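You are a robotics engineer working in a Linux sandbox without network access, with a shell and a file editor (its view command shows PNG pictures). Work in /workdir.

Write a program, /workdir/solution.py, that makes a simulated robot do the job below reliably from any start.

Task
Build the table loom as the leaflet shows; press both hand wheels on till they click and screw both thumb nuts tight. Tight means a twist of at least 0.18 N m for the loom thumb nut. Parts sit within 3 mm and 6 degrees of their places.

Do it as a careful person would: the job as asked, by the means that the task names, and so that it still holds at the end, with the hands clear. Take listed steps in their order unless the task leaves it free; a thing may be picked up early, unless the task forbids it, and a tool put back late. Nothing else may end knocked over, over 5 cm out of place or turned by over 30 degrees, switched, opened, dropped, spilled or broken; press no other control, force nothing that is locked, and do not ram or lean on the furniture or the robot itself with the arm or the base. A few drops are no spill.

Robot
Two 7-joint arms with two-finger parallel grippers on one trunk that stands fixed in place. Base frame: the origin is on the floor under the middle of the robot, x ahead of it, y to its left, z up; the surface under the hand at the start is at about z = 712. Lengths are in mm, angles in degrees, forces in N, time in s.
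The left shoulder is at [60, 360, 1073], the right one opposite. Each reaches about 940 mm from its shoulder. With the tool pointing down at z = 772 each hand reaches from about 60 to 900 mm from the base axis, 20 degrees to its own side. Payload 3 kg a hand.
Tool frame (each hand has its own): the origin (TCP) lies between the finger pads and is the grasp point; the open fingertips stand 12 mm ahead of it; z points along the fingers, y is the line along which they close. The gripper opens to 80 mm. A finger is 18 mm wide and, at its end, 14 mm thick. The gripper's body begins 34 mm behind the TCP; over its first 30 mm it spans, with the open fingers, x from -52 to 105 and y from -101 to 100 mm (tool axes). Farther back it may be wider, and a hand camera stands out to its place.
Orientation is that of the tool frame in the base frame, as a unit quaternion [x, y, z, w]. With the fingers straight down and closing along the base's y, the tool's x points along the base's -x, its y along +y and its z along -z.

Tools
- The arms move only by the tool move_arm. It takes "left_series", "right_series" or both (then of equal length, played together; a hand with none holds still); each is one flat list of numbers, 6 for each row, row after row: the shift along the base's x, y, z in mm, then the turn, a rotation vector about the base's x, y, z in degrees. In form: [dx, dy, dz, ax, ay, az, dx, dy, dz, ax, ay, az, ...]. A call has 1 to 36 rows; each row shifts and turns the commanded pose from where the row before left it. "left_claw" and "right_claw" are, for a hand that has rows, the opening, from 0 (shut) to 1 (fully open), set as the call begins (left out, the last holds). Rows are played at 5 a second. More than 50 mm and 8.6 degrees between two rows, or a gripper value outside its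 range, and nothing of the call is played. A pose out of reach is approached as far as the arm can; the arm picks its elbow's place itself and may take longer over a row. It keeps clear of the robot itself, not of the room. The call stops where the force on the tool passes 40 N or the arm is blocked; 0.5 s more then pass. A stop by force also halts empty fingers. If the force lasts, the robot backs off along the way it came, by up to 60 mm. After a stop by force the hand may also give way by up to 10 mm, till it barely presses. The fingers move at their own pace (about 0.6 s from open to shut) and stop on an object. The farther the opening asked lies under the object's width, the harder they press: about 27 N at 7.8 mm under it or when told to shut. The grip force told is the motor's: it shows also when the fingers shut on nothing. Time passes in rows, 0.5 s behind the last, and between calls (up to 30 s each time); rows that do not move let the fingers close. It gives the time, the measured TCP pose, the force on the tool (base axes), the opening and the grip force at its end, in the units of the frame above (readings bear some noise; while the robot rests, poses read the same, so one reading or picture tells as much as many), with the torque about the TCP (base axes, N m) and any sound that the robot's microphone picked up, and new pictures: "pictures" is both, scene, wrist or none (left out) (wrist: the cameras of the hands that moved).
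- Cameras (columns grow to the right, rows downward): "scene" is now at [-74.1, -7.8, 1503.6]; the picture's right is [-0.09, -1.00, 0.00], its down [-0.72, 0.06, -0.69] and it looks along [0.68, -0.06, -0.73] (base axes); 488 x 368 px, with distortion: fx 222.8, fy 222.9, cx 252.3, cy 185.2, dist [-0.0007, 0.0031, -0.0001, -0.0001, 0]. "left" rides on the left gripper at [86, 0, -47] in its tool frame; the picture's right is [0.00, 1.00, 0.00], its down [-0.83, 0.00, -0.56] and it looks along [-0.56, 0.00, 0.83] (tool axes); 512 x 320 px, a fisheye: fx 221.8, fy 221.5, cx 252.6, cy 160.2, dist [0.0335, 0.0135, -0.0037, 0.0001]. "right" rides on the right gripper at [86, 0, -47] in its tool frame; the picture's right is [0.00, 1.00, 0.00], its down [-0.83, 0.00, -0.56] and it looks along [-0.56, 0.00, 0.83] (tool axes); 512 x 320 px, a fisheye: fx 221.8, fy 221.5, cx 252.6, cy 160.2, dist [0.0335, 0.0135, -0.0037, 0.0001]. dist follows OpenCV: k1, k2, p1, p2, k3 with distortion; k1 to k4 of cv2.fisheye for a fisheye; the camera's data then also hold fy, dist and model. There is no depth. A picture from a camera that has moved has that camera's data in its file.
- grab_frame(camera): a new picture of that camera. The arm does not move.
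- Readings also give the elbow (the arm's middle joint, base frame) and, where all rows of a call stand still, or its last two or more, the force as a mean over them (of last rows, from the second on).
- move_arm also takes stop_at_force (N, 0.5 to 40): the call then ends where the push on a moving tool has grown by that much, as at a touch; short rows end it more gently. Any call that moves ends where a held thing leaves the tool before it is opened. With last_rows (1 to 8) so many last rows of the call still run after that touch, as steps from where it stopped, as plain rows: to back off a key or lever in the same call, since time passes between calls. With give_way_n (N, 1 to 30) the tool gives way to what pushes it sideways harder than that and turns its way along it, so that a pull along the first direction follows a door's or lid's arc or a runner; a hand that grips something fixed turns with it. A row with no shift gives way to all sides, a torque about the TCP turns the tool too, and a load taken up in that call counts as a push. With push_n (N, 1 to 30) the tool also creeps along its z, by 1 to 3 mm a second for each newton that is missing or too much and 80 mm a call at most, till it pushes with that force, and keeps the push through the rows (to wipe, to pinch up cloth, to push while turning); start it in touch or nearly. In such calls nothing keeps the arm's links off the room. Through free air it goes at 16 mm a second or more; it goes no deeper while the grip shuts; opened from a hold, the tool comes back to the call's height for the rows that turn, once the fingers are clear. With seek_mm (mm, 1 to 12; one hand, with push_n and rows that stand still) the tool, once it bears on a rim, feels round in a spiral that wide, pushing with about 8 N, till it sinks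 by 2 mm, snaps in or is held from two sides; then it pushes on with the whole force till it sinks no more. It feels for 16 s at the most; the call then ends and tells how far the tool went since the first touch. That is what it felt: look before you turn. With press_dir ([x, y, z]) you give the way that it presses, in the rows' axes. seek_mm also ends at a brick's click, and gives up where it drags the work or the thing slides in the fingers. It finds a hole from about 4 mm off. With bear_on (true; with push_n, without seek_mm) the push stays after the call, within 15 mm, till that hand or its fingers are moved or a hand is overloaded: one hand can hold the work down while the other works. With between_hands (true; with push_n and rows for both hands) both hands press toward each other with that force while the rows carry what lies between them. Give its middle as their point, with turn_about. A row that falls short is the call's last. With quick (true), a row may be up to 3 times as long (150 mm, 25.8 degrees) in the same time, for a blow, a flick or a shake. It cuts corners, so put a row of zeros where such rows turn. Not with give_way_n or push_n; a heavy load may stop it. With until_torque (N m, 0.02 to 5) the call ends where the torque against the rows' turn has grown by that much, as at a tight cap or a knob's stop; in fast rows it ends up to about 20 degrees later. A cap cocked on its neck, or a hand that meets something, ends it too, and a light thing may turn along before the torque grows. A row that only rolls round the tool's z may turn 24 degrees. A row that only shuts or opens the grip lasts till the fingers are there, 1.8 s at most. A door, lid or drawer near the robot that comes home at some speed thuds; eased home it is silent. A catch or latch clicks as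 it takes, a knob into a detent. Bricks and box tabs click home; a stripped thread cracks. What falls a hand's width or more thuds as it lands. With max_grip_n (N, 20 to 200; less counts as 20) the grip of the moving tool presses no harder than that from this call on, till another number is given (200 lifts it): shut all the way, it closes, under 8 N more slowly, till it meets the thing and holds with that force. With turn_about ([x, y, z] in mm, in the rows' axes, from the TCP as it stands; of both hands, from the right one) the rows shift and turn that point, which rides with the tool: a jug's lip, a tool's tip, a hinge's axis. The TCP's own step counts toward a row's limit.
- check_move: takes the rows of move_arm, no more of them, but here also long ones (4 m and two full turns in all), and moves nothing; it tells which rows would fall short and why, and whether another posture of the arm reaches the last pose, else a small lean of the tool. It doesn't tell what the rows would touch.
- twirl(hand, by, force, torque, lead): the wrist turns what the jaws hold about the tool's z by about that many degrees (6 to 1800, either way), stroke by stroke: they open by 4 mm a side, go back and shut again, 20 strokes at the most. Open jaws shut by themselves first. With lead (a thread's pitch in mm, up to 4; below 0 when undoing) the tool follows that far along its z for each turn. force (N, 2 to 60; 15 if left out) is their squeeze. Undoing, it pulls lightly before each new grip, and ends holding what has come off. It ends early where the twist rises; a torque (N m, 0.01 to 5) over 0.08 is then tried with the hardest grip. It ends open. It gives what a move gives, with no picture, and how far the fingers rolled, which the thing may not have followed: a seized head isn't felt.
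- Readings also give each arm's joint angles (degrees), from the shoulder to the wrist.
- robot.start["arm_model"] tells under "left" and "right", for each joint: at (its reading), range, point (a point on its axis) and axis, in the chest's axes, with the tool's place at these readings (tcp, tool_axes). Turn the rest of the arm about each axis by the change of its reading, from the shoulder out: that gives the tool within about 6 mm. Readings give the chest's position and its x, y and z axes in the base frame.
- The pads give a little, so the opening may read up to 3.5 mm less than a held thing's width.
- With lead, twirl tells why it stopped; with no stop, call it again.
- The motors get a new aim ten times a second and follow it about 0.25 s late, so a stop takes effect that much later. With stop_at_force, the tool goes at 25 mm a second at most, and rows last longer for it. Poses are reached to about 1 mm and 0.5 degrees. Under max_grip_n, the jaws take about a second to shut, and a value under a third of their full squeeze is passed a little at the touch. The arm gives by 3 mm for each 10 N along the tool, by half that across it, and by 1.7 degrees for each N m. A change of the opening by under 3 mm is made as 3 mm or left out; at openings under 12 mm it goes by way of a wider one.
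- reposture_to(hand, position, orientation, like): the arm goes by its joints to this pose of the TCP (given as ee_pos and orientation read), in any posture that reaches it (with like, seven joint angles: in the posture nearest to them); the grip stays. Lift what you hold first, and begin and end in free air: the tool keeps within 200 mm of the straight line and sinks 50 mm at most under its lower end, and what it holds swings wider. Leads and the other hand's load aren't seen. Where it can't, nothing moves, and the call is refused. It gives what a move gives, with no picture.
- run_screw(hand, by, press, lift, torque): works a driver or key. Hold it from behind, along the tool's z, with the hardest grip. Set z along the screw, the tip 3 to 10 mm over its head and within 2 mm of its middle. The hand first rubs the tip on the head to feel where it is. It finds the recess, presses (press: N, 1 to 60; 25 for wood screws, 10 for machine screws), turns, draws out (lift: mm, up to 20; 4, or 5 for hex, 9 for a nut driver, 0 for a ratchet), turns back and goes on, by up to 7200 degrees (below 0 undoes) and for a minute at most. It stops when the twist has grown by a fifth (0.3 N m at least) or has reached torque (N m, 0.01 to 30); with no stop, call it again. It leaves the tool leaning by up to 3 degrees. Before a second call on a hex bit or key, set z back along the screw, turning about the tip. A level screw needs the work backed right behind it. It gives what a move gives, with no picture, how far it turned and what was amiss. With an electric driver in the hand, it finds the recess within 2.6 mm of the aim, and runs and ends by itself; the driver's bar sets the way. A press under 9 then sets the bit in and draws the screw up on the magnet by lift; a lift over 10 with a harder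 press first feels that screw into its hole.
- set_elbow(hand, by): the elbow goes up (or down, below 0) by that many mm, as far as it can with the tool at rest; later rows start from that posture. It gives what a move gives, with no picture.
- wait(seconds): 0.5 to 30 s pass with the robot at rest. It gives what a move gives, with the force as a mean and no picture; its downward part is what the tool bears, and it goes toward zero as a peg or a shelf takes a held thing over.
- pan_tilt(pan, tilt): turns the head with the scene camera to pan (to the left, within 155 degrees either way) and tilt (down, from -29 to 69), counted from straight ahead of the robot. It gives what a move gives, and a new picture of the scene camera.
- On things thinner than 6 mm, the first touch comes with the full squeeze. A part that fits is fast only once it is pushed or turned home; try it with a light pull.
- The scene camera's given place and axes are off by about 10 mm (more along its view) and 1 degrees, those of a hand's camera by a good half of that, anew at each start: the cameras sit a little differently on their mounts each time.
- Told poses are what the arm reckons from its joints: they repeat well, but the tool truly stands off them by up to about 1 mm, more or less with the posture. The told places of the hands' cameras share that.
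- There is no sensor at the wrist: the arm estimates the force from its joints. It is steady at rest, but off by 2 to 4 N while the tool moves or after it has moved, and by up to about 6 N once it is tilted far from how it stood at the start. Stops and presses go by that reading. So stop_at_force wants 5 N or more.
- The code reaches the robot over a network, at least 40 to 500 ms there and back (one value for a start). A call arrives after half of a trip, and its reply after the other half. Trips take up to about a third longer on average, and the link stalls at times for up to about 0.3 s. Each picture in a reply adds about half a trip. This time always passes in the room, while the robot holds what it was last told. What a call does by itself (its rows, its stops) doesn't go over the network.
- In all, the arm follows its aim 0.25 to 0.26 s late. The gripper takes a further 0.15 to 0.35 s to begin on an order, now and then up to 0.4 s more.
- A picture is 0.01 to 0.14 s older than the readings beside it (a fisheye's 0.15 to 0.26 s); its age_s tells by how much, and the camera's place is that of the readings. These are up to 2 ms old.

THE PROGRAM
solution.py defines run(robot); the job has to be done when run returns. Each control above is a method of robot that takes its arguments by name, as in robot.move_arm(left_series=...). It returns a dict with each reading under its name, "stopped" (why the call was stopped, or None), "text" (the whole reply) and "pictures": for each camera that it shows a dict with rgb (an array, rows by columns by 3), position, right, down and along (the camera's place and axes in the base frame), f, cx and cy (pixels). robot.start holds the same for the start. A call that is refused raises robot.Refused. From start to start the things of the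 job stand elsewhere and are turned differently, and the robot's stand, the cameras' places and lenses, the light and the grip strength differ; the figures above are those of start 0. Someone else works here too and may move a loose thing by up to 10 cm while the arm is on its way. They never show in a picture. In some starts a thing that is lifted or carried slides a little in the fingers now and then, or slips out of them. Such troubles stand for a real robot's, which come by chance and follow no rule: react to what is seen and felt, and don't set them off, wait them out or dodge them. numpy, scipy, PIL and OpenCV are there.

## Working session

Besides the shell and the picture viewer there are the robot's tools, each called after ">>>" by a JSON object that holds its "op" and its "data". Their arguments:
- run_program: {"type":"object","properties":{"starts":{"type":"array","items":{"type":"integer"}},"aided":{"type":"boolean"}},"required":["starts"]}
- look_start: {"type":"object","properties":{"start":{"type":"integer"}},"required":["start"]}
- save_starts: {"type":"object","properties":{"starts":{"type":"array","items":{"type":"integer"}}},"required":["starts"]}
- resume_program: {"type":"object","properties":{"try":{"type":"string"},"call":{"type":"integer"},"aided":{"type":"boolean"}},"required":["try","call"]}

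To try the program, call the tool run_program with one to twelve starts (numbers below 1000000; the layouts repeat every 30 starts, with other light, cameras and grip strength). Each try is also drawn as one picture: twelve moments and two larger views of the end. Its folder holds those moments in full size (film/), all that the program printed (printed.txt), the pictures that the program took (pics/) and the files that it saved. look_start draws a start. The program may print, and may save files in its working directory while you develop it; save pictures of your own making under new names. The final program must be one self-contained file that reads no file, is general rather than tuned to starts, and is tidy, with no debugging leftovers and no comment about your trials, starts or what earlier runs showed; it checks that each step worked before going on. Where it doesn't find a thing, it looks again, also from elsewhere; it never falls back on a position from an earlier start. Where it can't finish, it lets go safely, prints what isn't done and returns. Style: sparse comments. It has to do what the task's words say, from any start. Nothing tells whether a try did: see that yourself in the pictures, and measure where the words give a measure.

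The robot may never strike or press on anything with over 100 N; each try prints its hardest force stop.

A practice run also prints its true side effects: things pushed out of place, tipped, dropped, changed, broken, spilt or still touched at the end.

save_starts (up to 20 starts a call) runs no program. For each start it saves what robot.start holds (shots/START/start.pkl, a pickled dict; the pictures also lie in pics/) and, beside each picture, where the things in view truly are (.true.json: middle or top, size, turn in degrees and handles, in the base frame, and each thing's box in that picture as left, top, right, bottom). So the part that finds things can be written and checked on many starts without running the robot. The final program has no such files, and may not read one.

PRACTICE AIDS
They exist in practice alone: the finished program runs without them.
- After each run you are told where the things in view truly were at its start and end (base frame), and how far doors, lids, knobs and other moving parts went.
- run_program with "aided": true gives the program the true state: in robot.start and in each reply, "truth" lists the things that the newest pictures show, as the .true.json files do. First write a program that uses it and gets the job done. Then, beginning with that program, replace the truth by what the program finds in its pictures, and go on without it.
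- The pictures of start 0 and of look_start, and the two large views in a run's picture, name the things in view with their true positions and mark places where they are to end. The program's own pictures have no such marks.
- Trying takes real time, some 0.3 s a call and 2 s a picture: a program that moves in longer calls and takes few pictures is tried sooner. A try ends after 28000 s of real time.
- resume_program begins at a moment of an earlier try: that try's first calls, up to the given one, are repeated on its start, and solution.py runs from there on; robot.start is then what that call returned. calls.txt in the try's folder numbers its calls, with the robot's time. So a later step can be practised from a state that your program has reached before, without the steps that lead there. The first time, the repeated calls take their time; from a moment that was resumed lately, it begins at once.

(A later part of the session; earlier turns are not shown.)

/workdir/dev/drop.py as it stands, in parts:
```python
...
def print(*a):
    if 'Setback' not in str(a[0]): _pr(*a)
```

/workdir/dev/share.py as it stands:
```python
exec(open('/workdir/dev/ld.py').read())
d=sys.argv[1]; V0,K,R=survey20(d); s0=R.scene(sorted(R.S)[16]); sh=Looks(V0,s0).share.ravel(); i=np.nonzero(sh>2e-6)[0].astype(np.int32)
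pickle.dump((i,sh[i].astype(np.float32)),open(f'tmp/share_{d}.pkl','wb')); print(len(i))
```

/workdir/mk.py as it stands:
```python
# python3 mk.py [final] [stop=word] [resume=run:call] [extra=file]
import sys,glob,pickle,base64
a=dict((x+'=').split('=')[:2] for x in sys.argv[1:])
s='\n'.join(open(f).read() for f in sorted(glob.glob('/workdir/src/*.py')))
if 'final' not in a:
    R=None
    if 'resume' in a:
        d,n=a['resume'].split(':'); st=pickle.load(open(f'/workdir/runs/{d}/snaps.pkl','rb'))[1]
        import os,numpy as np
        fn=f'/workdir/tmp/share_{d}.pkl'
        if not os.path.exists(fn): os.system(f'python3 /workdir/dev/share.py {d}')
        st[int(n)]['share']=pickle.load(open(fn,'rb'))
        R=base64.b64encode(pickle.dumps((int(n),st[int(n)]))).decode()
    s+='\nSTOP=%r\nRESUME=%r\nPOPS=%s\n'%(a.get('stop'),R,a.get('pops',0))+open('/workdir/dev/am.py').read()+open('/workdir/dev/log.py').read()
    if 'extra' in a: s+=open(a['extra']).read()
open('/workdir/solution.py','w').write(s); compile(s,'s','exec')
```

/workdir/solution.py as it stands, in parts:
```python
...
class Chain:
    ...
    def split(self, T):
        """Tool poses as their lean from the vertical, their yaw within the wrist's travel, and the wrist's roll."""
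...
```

```bash
cd /workdir; grep -E "=====|review|plan ->|!!|heard|shows_seated|press|adopt|inspect ->|kit " runs/054_start239/log.txt | grep -v "kit .* by \[-\?0\.[0-9] -\?0\.[0-9] " | sed 's/  */ /g' | cut -c1-170
```

```text
 657 1200.7 kit [715.2 -110.6 733.2] yaw -0.01 by [715.2 -110.6 733.2]
 657 1200.7 ===== shuttle cpu 2
 659 1202.0 kit [715.8 -112.1 733.2] yaw -0.07 by [0.6 -1.5 -0.0]
 659 1202.0 shows_seated -> True
 659 1202.0 review
 661 1206.2 shows_seated -> False !!
 665 1215.0 shows_seated -> False !!
 669 1221.1 shows_seated -> False !!
 669 1221.1 !! TROUBLE the key does not sit right
 673 1227.3 !! TROUBLE lost the key
 675 1233.3 shows_seated -> False !!
 677 1237.3 shows_seated -> False !!
 681 1243.8 shows_seated -> False !!
 681 1243.8 !! TROUBLE the key does not sit right
 687 1254.0 !! TROUBLE lost the key
 691 1263.0 shows_seated -> True
 695 1267.2 shows_seated -> True
 699 1271.8 shows_seated -> False !!
 703 1278.1 shows_seated -> False !!
 707 1287.1 kit [716.7 -112.3 734.0] yaw -0.04 by [1.0 -0.2 0.2]
 707 1287.1 shows_seated -> False !!
 707 1287.1 !! TROUBLE the wheel does not sit right
 715 1300.4 !! TROUBLE lost the wheel
 719 1308.3 shows_seated -> True
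 719 1308.3 ===== far left key cpu 19
 722 1315.3 kit [716.9 -111.4 733.4] yaw -0.05 by [0.4 1.1 -0.3]
 724 1320.1 kit [717.1 -112.6 733.4] yaw -0.13 by [0.2 -1.3 -0.1]
 724 1320.1 adopt -> True 1.77wheel[-123.3 165.9 1.9] 1.75wheel[-123.3 165.9 1.9] 1.75wheel[-123.4 165.8 1.9] 1.75wheel[-123.3 165.9 1.8]
 726 1327.3 kit [717.2 -111.4 733.5] yaw -0.07 by [0.1 1.3 0.2]
 729 1335.0 kit [716.7 -112.8 733.5] yaw 0.01 by [-0.5 -1.4 -0.1]
 729 1335.0 adopt -> True 1.44key[-148.8 131.0 -5.0] 0.97key[-82.2 146.7 -6.2] 0.79key[-149.1 133.5 -7.1] 0.68key[-147.7 132.8 -9.1]
 734 1351.1 adopt -> False 0.62key[-198.7 202.2 4.9] 0.32key[72.1 -105.2 -1.4] 0.00key[195.5 125.0 -7.0] 0.00key[215.5 -12.5 -7.0]
 736 1356.1 kit [717.5 -110.6 733.5] yaw -0.16 by [0.6 1.4 0.0]
 736 1356.1 adopt -> False 1.09key[-79.4 141.1 -0.2] 1.05key[-78.1 146.5 -1.2] 1.04key[-80.3 148.6 2.0] 1.01key[-81.2 147.8 0.2]
 738 1369.0 kit [716.8 -112.4 733.5] yaw -0.04 by [-0.6 -1.7 0.0]
 738 1369.0 adopt -> True 1.19key[-206.8 202.6 -0.0] 1.14key[-78.1 143.2 0.2] 1.09key[-78.5 143.0 -0.3] 1.07key[-76.7 149.0 -1.1]
 740 1379.4 kit [716.1 -111.1 733.3] yaw -0.02 by [-0.7 1.2 -0.2]
 742 1384.5 !! TROUBLE lost the key
 742 1384.5 ===== far left key cpu 54
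 746 1394.2 adopt -> True 1.48key[-81.1 143.0 -3.7] 1.42key[-80.0 143.2 -3.4] 1.41key[-80.5 143.6 -2.7] 1.36key[-80.9 139.0 -2.0]
 753 1410.1 kit [715.6 -110.4 733.0] yaw -0.06 by [-0.8 1.8 -0.4]
 753 1410.1 inspect -> key[-81.2 142.9 -3.2] up[0.0 -0.9 0.5]
 753 1410.1 plan -> r c12.5 w26 o46 pick(l0 y-69 m16) put(l62 y0 m11) hold[-0.0 -9.8 5.7] ('stage', [-170.0, 290.0, -1.0], 0)
 765 1443.0 kit [714.3 -110.7 733.5] yaw -0.08 by [-1.5 0.0 -0.5]
 772 1452.1 ===== far left key cpu 69
 772 1452.1 plan -> l c1.2 w18 o34 pick(l0 y-90 m43) put(l0 y-90 m31) hold[-0.0 0.0 10.0] near left key
 776 1463.8 kit [716.1 -110.5 733.6] yaw -0.01 by [2.2 0.3 0.3]
 789 1480.5 shows_seated -> True
 789 1480.5 ===== far left key cpu 71
 793 1484.7 kit [716.1 -110.6 733.5] yaw -0.01 by [-0.9 1.4 0.0]
 797 1492.2 inspect -> key[-148.0 129.3 -4.8] up[0.0 1.0 0.0]
 797 1492.2 plan -> l c21.0 w26 o53 pick(l22 y32 m29) put(l110 y-90 m-1) hold[0.0 16.5 -2.0] ('PASS', [-170.0, -70.0, -1.0], 0)
 801 1516.1 kit [718.1 -110.9 732.8] yaw -0.01 by [1.8 -0.3 -0.3]
 808 1529.1 kit [716.7 -111.5 733.2] yaw -0.20 by [-1.3 -0.6 0.4]
 819 1551.4 kit [715.2 -110.1 733.8] yaw 0.03 by [-1.5 1.4 0.6]
 824 1558.6 ===== far left key cpu 86
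 830 1567.9 inspect -> key[-171.6 -70.2 -0.8] up[0.0 -0.0 1.0]
 830 1567.9 plan -> r c1.8 w18 o34 pick(l0 y28 m43) put(l0 y-90 m5) hold[-0.0 0.0 10.0] far left key
 842 1590.4 kit [716.7 -112.0 734.0] yaw 0.09 by [1.4 -1.4 0.4]
 849 1598.3 shows_seated -> True
 849 1598.3 ===== left wheel cpu 89
 852 1602.3 kit [715.3 -110.2 733.8] yaw 0.06 by [-1.2 2.0 0.1]
 856 1611.8 inspect -> wheel[-122.1 164.7 2.1] up[-0.9 0.0 0.4]
 856 1611.8 plan -> l c4.2 w39 o55 pick(l4 y-183 m39) put(l61 y-188 m14) hold[-4.3 0.0 2.5] left wheel
 860 1625.0 kit [716.7 -109.9 733.1] yaw 0.06 by [1.0 0.6 -0.3]
 868 1637.6 kit [717.0 -112.4 733.2] yaw -0.04 by [0.3 -2.5 0.1]
 875 1645.1 shows_seated -> True
 875 1645.1 ===== left wheel cpu 91
 875 1645.1 press left wheel
 894 1681.3 . move_arm l [617.2 -11.4 771.3] F [-13.2 -0.4 0.3] T -0.17 w 0.0 heard: snap
 899 1691.2 review
 901 1693.0 shows_seated -> True
 905 1697.1 shows_seated -> True
 909 1701.7 shows_seated -> True
 913 1706.0 shows_seated -> True
 917 1710.8 shows_seated -> True
 921 1715.1 shows_seated -> True
 925 1720.0 shows_seated -> True
 929 1725.3 shows_seated -> True
 933 1732.5 shows_seated -> True
 937 1736.7 shows_seated -> True
```

View /workdir/runs/054_start239/film.png

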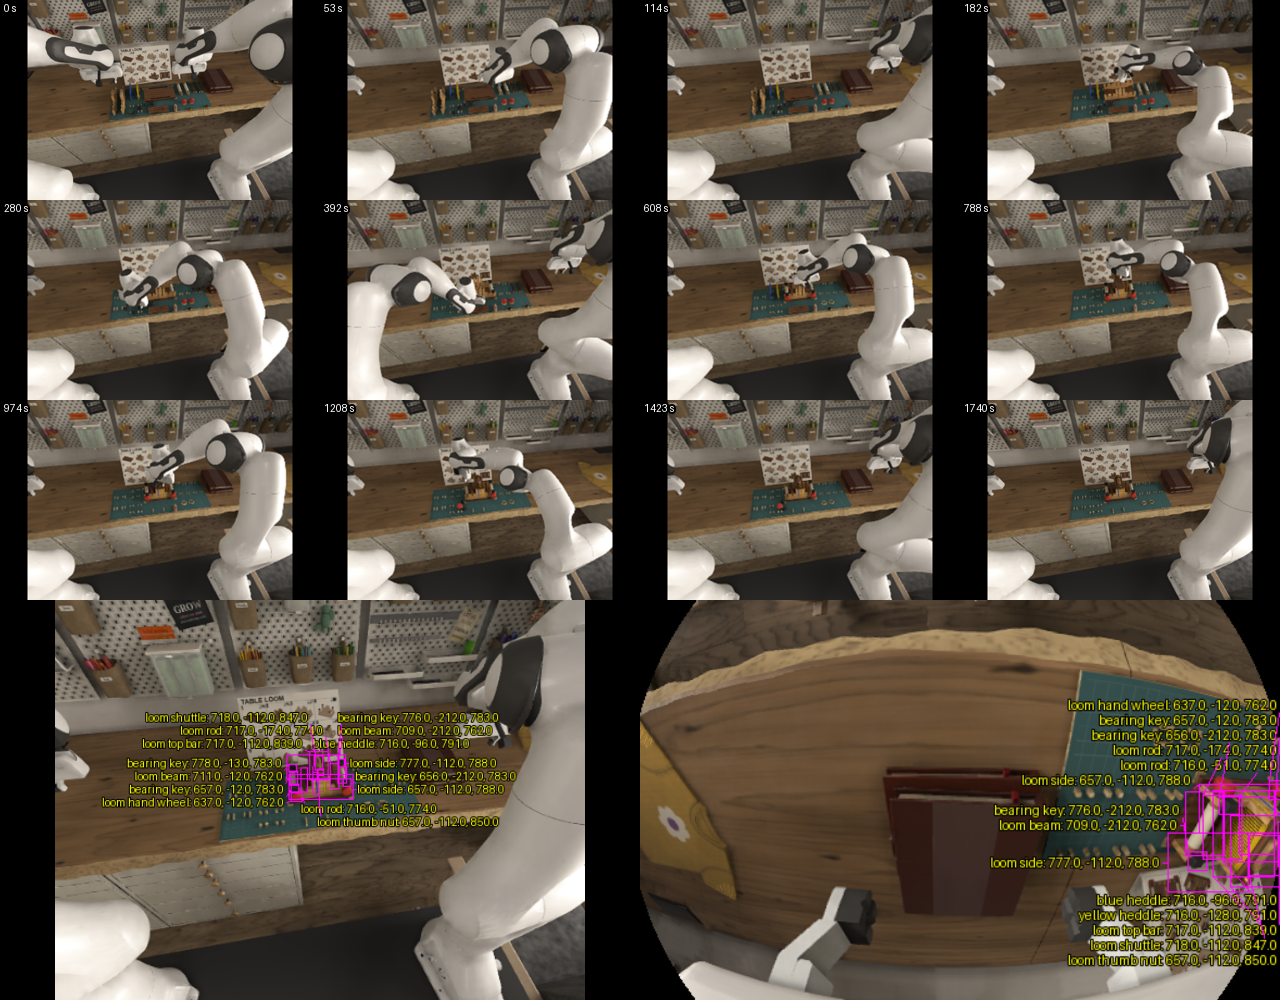

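```bash
cd /workdir && export OMP_NUM_THREADS=1 OPENBLAS_NUM_THREADS=1 && cp -r src src_054 && sed -n 736,752p runs/053_start240/calls.txt | tr '\n' ';' && python3 mk.py resume=053_start240:748
```

```text
736 1439.0 s grab_frame;737 1440.5 s move_arm;738 1440.5 s grab_frame;739 1441.6 s move_arm;740 1442.5 s move_arm;741 1444.0 s move_arm;742 1445.6 s move_arm;743 1446.8 s move_arm;744 1448.1 s move_arm;745 1449.3 s move_arm;746 1450.5 s move_arm;747 1452.1 s move_arm;748 1452.2 s grab_frame;749 1454.5 s move_arm;750 1455.9 s move_arm;751 1456.0 s grab_frame;752 1457.4 s move_arm;
```

>>> {"op": "resume_program", "data": {"try": "053_start240", "call": 748}}

```text
start 240: the program ran to its end; ended at 2170 s after 326 calls; force stops 1, the hardest at 40 N; side effects: none; picture: runs/055_start240/film.png
truly, at the start (base frame, mm): loom side middle [665.0, 235.0, 784.0], turned 0.0 degrees; loom side middle [665.0, 175.0, 784.0], turned 0.0 degrees; loom beam middle [727.0, -285.0, 731.0], turned -90.0 degrees; loom rod middle [735.0, -405.0, 726.0], turned -90.0 degrees; blue heddle middle [740.0, 115.0, 757.0], turned -90.0 degrees; loom beam middle [727.0, -345.0, 731.0], turned -90.0 degrees; loom rod middle [735.0, -455.0, 726.0], turned -90.0 degrees; yellow heddle middle [740.0, 60.0, 757.0], turned -90.0 degrees; bearing key middle [640.0, 97.0, 731.0], turned 103.0 degrees; bearing key middle [533.0, 31.0, 731.0], turned -11.0 degrees; bearing key middle [599.0, -38.0, 731.0], turned 64.0 degrees; bearing key middle [852.0, 13.0, 725.0], turned 146.0 degrees; loom top bar middle [543.0, -80.0, 731.0], turned 0.0 degrees; loom shuttle middle [499.0, -250.0, 724.0], turned -40.0 degrees; loom hand wheel middle [580.0, -284.0, 738.0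], turned -90.0 degrees; loom thumb nut middle [630.0, -456.0, 724.0], turned 71.0 degrees
truly, at the end (base frame, mm): loom side middle [777.0, -109.0, 788.0], turned 90.0 degrees; loom side middle [657.0, -109.0, 788.0], turned -90.0 degrees; loom beam middle [711.0, -10.0, 762.0], turned -90.0 degrees; loom rod middle [716.0, -48.0, 774.0], turned 90.0 degrees; blue heddle middle [717.0, -93.0, 791.0], turned -90.0 degrees; loom beam middle [709.0, -209.0, 762.0], turned -90.0 degrees; loom rod middle [717.0, -171.0, 774.0], turned -90.0 degrees; yellow heddle middle [717.0, -126.0, 791.0], turned -90.0 degrees; bearing key middle [777.0, -209.0, 783.0], turned -90.0 degrees; bearing key middle [657.0, -209.0, 783.0], turned 90.0 degrees; bearing key middle [657.0, -9.0, 783.0], turned 90.0 degrees; bearing key middle [777.0, -10.0, 783.0], turned -90.0 degrees; loom top bar middle [716.0, -109.0, 839.0], turned 90.0 degrees; loom shuttle middle [717.0, -109.0, 847.0], turned 89.0 degrees; loom hand wheel middle [638.0, -9.0, 762.0], turned -90.0 degrees; loom thumb nut middle [657.0, -109.0, 850.0], turned 52.0 degrees
Setback: the key does not sit right.
Setback: lost the key.
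Setback: the key does not sit right.
Setback: lost the key.
Setback: a key can't be found.
Setback: lost the key.
Setback: the key is not as last seen.
The loom is built.
```

```bash
cd /workdir; grep -E "=====|review|plan ->|!!|heard|adopt|inspect ->|gauge|tumbled|search|grasp|set_down|put " runs/055_start240/log.txt | sed 's/  */ /g' | cut -c1-170
```

```text
 748 1452.2 ===== shuttle cpu 2
 750 1454.2 review
 753 1457.4 shows_seated -> False !!
 757 1467.4 shows_seated -> False !!
 761 1472.5 shows_seated -> False !!
 761 1472.5 !! TROUBLE the key does not sit right
 769 1483.1 tumbled (v765,v769) key[49.6 99.4 56.6] mark 0.25 up [-0.0 -0.9 0.4] 
 769 1483.1 !! TROUBLE lost the key
 771 1489.7 shows_seated -> False !!
 773 1493.8 shows_seated -> False !!
 777 1500.4 shows_seated -> False !!
 777 1500.4 !! TROUBLE the key does not sit right
 783 1508.3 tumbled (v779,v783) key[-62.8 97.7 57.1] mark 0.29 up [0.2 -0.2 1.0] 
 783 1508.3 !! TROUBLE lost the key
 789 1520.9 ===== far left key cpu 16
 789 1520.9 search key key[-61.0 96.7 53.8]
 796 1533.6 adopt -> False 1.03key[-7.4 42.1 12.6] 0.68key[-231.6 -18.1 -10.9] 0.46key[-225.0 43.4 -7.3] 0.35key[-216.0 242.8 -7.1]
 798 1542.1 adopt -> False 1.05key[-9.9 32.4 13.0] 1.03key[-7.3 42.0 13.8] 0.68key[-231.4 -18.8 -9.7] 0.64key[-231.6 -18.9 -10.7]
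 800 1554.0 adopt -> False 1.05key[-10.8 32.6 11.9] 1.03key[-8.2 42.2 12.8] 0.91key[-40.3 72.7 12.8] 0.71key[23.2 68.0 8.8]
 833 1617.7 tumbled (v812,v814,v816) key[-26.5 84.8 44.3] mark 1.08 up [0.6 0.8 0.0] 
 833 1617.7 adopt -> True 1.13key[28.1 65.4 9.0] 1.08key[-26.5 84.8 44.3] 1.08key[-26.4 84.8 44.2] 1.08key[-26.4 84.8 44.2]
 833 1617.7 search key key[55.6 100.0 55.4]
 839 1646.5 tumbled (v839,v837) key[27.9 84.5 43.2] mark 1.07 up [-0.1 -0.8 0.5] 
 839 1646.5 adopt -> False 1.07key[27.9 84.5 43.2] 1.06key[27.7 84.3 43.0] 1.03key[27.4 84.3 43.0] 1.02key[-204.0 203.0 3.1]
 841 1661.3 adopt -> False 1.07key[28.9 84.8 44.4] 1.06key[28.7 84.7 44.2] 1.03key[-207.0 198.2 1.2] 1.03key[28.4 84.6 44.2]
 843 1669.0 adopt -> False 1.07key[29.1 85.2 44.2] 1.06key[28.9 85.0 44.0] 1.03key[-206.2 199.9 1.0] 1.03key[28.6 85.0 44.0]
 877 1726.9 tumbled (v858,v860,v852) key[31.1 84.8 42.2] mark 1.14 up [0.4 0.9 -0.1] 
 877 1726.9 adopt -> False 1.14key[31.1 84.8 42.2] 1.14key[27.2 82.3 39.2] 1.13key[27.4 82.1 39.6] 1.13key[29.0 84.5 34.5]
 877 1726.9 !! TROUBLE a key can't be found
 877 1726.9 ===== far left key cpu 81
 884 1754.1 inspect -> key[-26.2 84.8 45.1] up[0.6 0.8 -0.0]
 884 1754.1 plan -> r c21.0 w18 o25 pick(l21 y90 m19) put(l29 y-59 m14) hold[18.5 10.7 4.0] ('stage', [-170.0, -70.0, -1.0], 90)
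 884 1754.1 grasp key[-26.2 84.8 45.1] move
 892 1777.5 set_down right [-170.0 -70.0 -1.4]
 892 1777.5 put right [-170.0 -70.0 -1.4] [0.0 0.0 15.0] exact=False
 896 1787.5 gauge key v896 marks 1.82 1.60 1.83 [-0.6 0.4 -0.3 -0.1 -0.6 0.0] 
 898 1789.3 gauge key v898 marks 2.08 1.88 2.08 [0.2 -0.3 0.1 0.1 -0.2 0.0] 
 903 1796.8 ===== far left key cpu 91
 911 1811.2 tumbled (v907,v911) key[23.6 67.3 12.9] mark 0.63 up [0.0 -0.3 0.9] 
 915 1824.5 tumbled (v907,v911,v915) key[20.7 70.0 18.2] mark 0.77 up [0.2 -0.0 1.0] 
 917 1833.1 tumbled (v907,v911,v915,v917) key[24.3 72.6 24.0] mark 0.62 up [-0.3 -0.1 1.0] 
 917 1833.1 !! TROUBLE lost the key
 917 1833.1 ===== far left key cpu 109
 917 1833.1 search key key[20.7 70.0 18.2]
 921 1849.5 tumbled (v921,v919) key[24.2 83.1 41.9] mark 0.92 up [0.5 0.4 0.8] 
 921 1849.5 adopt -> False 0.92key[24.2 83.1 41.9] 0.90key[25.0 84.0 42.1] 0.85key[24.4 83.2 42.5] 0.80key[25.0 82.8 40.9]
 926 1868.2 tumbled (v926,v921,v919) key[29.1 85.0 44.7] mark 1.00 up [0.6 -0.8 0.0] 
 926 1868.2 adopt -> False 1.00key[29.1 85.0 44.7] 0.98key[25.3 84.1 40.9] 0.96key[25.1 83.4 40.6] 0.96key[25.3 83.2 41.0]
 928 1879.1 tumbled (v921,v926,v928) key[29.0 84.2 45.0] mark 1.02 up [-0.6 0.8 -0.0] 
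 928 1879.1 adopt -> False 1.02key[29.0 84.2 45.0] 1.01key[29.1 84.1 45.0] 1.00key[29.0 84.2 45.0] 1.00key[28.7 84.2 44.6]
 962 1947.3 tumbled (v943,v945,v937) key[24.5 82.8 38.5] mark 1.09 up [-0.5 0.0 0.9] 
 962 1947.3 adopt -> True 1.09key[24.5 82.8 38.5] 1.09key[28.8 85.1 42.8] 1.07key[30.6 82.6 37.1] 1.05key[29.3 85.9 39.5]
 969 1975.1 tumbled (v965,v969) key[29.3 84.5 45.2] mark 0.98 up [0.6 -0.8 0.0] 
 969 1975.1 inspect -> key[29.3 84.5 45.2] up[0.6 -0.8 0.0]
 969 1975.1 plan -> l c20.6 w18 o34 pick(l14 y-89 m20) put(l40 y30 m38) hold[16.4 -13.8 4.0] ('stage', [-170.0, 290.0, -1.0], 90)
 969 1975.1 grasp key[29.3 84.5 45.2] move
 977 2001.8 set_down left [-170.0 290.0 -1.4]
 977 2001.8 put left [-170.0 290.0 -1.4] [0.0 0.0 15.0] exact=False
 981 2008.8 gauge key v981 marks 1.41 1.42 1.45 [-0.1 -0.4 -0.3 0.1 1.1 -0.0] 
 983 2010.5 gauge key v983 marks 1.35 1.35 1.37 [-0.1 0.1 -0.0 0.0 -0.1 0.0] 
 987 2016.8 ===== far left key cpu 163
 987 2016.8 plan -> l c4.7 w18 o34 pick(l45 y-60 m34) put(l44 y-90 m18) hold[5.7 -0.0 10.7] far left key
 987 2016.8 grasp key[-170.0 290.0 -1.4] move
 992 2027.4 put left [60.0 100.0 51.0] [0.0 0.0 19.0]
 994 2031.1 gauge key v994 marks 1.17 1.07 1.17 [-0.4 0.2 -1.2 -0.0 -0.3 0.0] 
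 996 2032.8 gauge key v996 marks 0.93 0.95 0.98 [-0.2 0.0 -0.2 -0.0 0.1 -0.0] 
1001 2039.4 ===== near left key cpu 164
1001 2039.4 plan -> l c10.5 w18 o34 pick(l44 y-150 m25) put(l44 y0 m26) hold[5.7 -0.0 10.7] ('stage', [-170.0, -70.0, -1.0], 0)
1001 2039.4 grasp key[-170.0 -70.0 -1.4] move
1005 2052.1 !! TROUBLE the key is not as last seen
1005 2052.1 ===== near left key cpu 169
1011 2063.7 tumbled (v1007,v1011) key[-167.2 -72.6 1.9] mark 0.94 up [1.0 -0.0 -0.0] 
1011 2063.7 inspect -> key[-165.7 -72.4 -1.0] up[1.0 -0.0 -0.0]
1011 2063.7 plan -> l c10.2 w18 o34 pick(l45 y-153 m25) put(l44 y0 m25) hold[3.5 -0.0 8.5] ('stage', [-170.0, -70.0, -1.0], 0)
1011 2063.7 grasp key[-165.7 -72.4 -1.0] move
1018 2087.7 set_down left [-170.0 -70.0 -1.0]
1018 2087.7 put left [-170.0 -70.0 -1.0] [0.0 0.0 15.0] exact=False
1020 2093.1 gauge key v1020 marks 1.26 1.15 1.28 [-0.5 0.0 -0.1 -0.0 0.0 -0.0] 
1022 2094.9 gauge key v1022 marks 1.33 1.22 1.39 [-0.1 0.2 0.1 -0.0 -0.6 0.1] 
1026 2101.2 ===== near left key cpu 179
1026 2101.2 plan -> l c2.6 w18 o34 pick(l0 y0 m25) put(l0 y-90 m30) hold[0.0 -0.0 13.0] near left key
1026 2101.2 grasp key[-170.0 -70.0 -1.0] move
1034 2112.5 put left [-60.0 100.0 51.0] [0.0 0.0 19.0]
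1038 2118.7 gauge key v1038 marks 1.35 1.23 1.35 [0.3 0.3 0.1 -0.1 0.2 0.0] 
1040 2120.2 gauge key v1040 marks 1.19 1.10 1.18 [-0.2 0.0 -0.1 0.0 -0.2 0.0] 
1045 2126.8 review
```

```bash
cd /workdir && python3 mk.py final && awk 'length>130' solution.py | head; python3 - <<'E'
import ast,re
s=open('/workdir/solution.py').read(); t=ast.parse(s)
names=set()
for n in ast.walk(t):
    if isinstance(n,(ast.FunctionDef,ast.ClassDef)): names.add(n.name)
for n in t.body:
    if isinstance(n,ast.Assign):
        for x in ast.walk(n.targets[0]):
            if isinstance(x,ast.Name): names.add(x.id)
print('unused',[n for n in names if len(re.findall(r'\b'+n+r'\b',s))<2], 'open(' in s, len(s.split('\n')))
E
cp solution.py solution_056.py
```

```text
unused ['__str__', 'run'] False 2156
```

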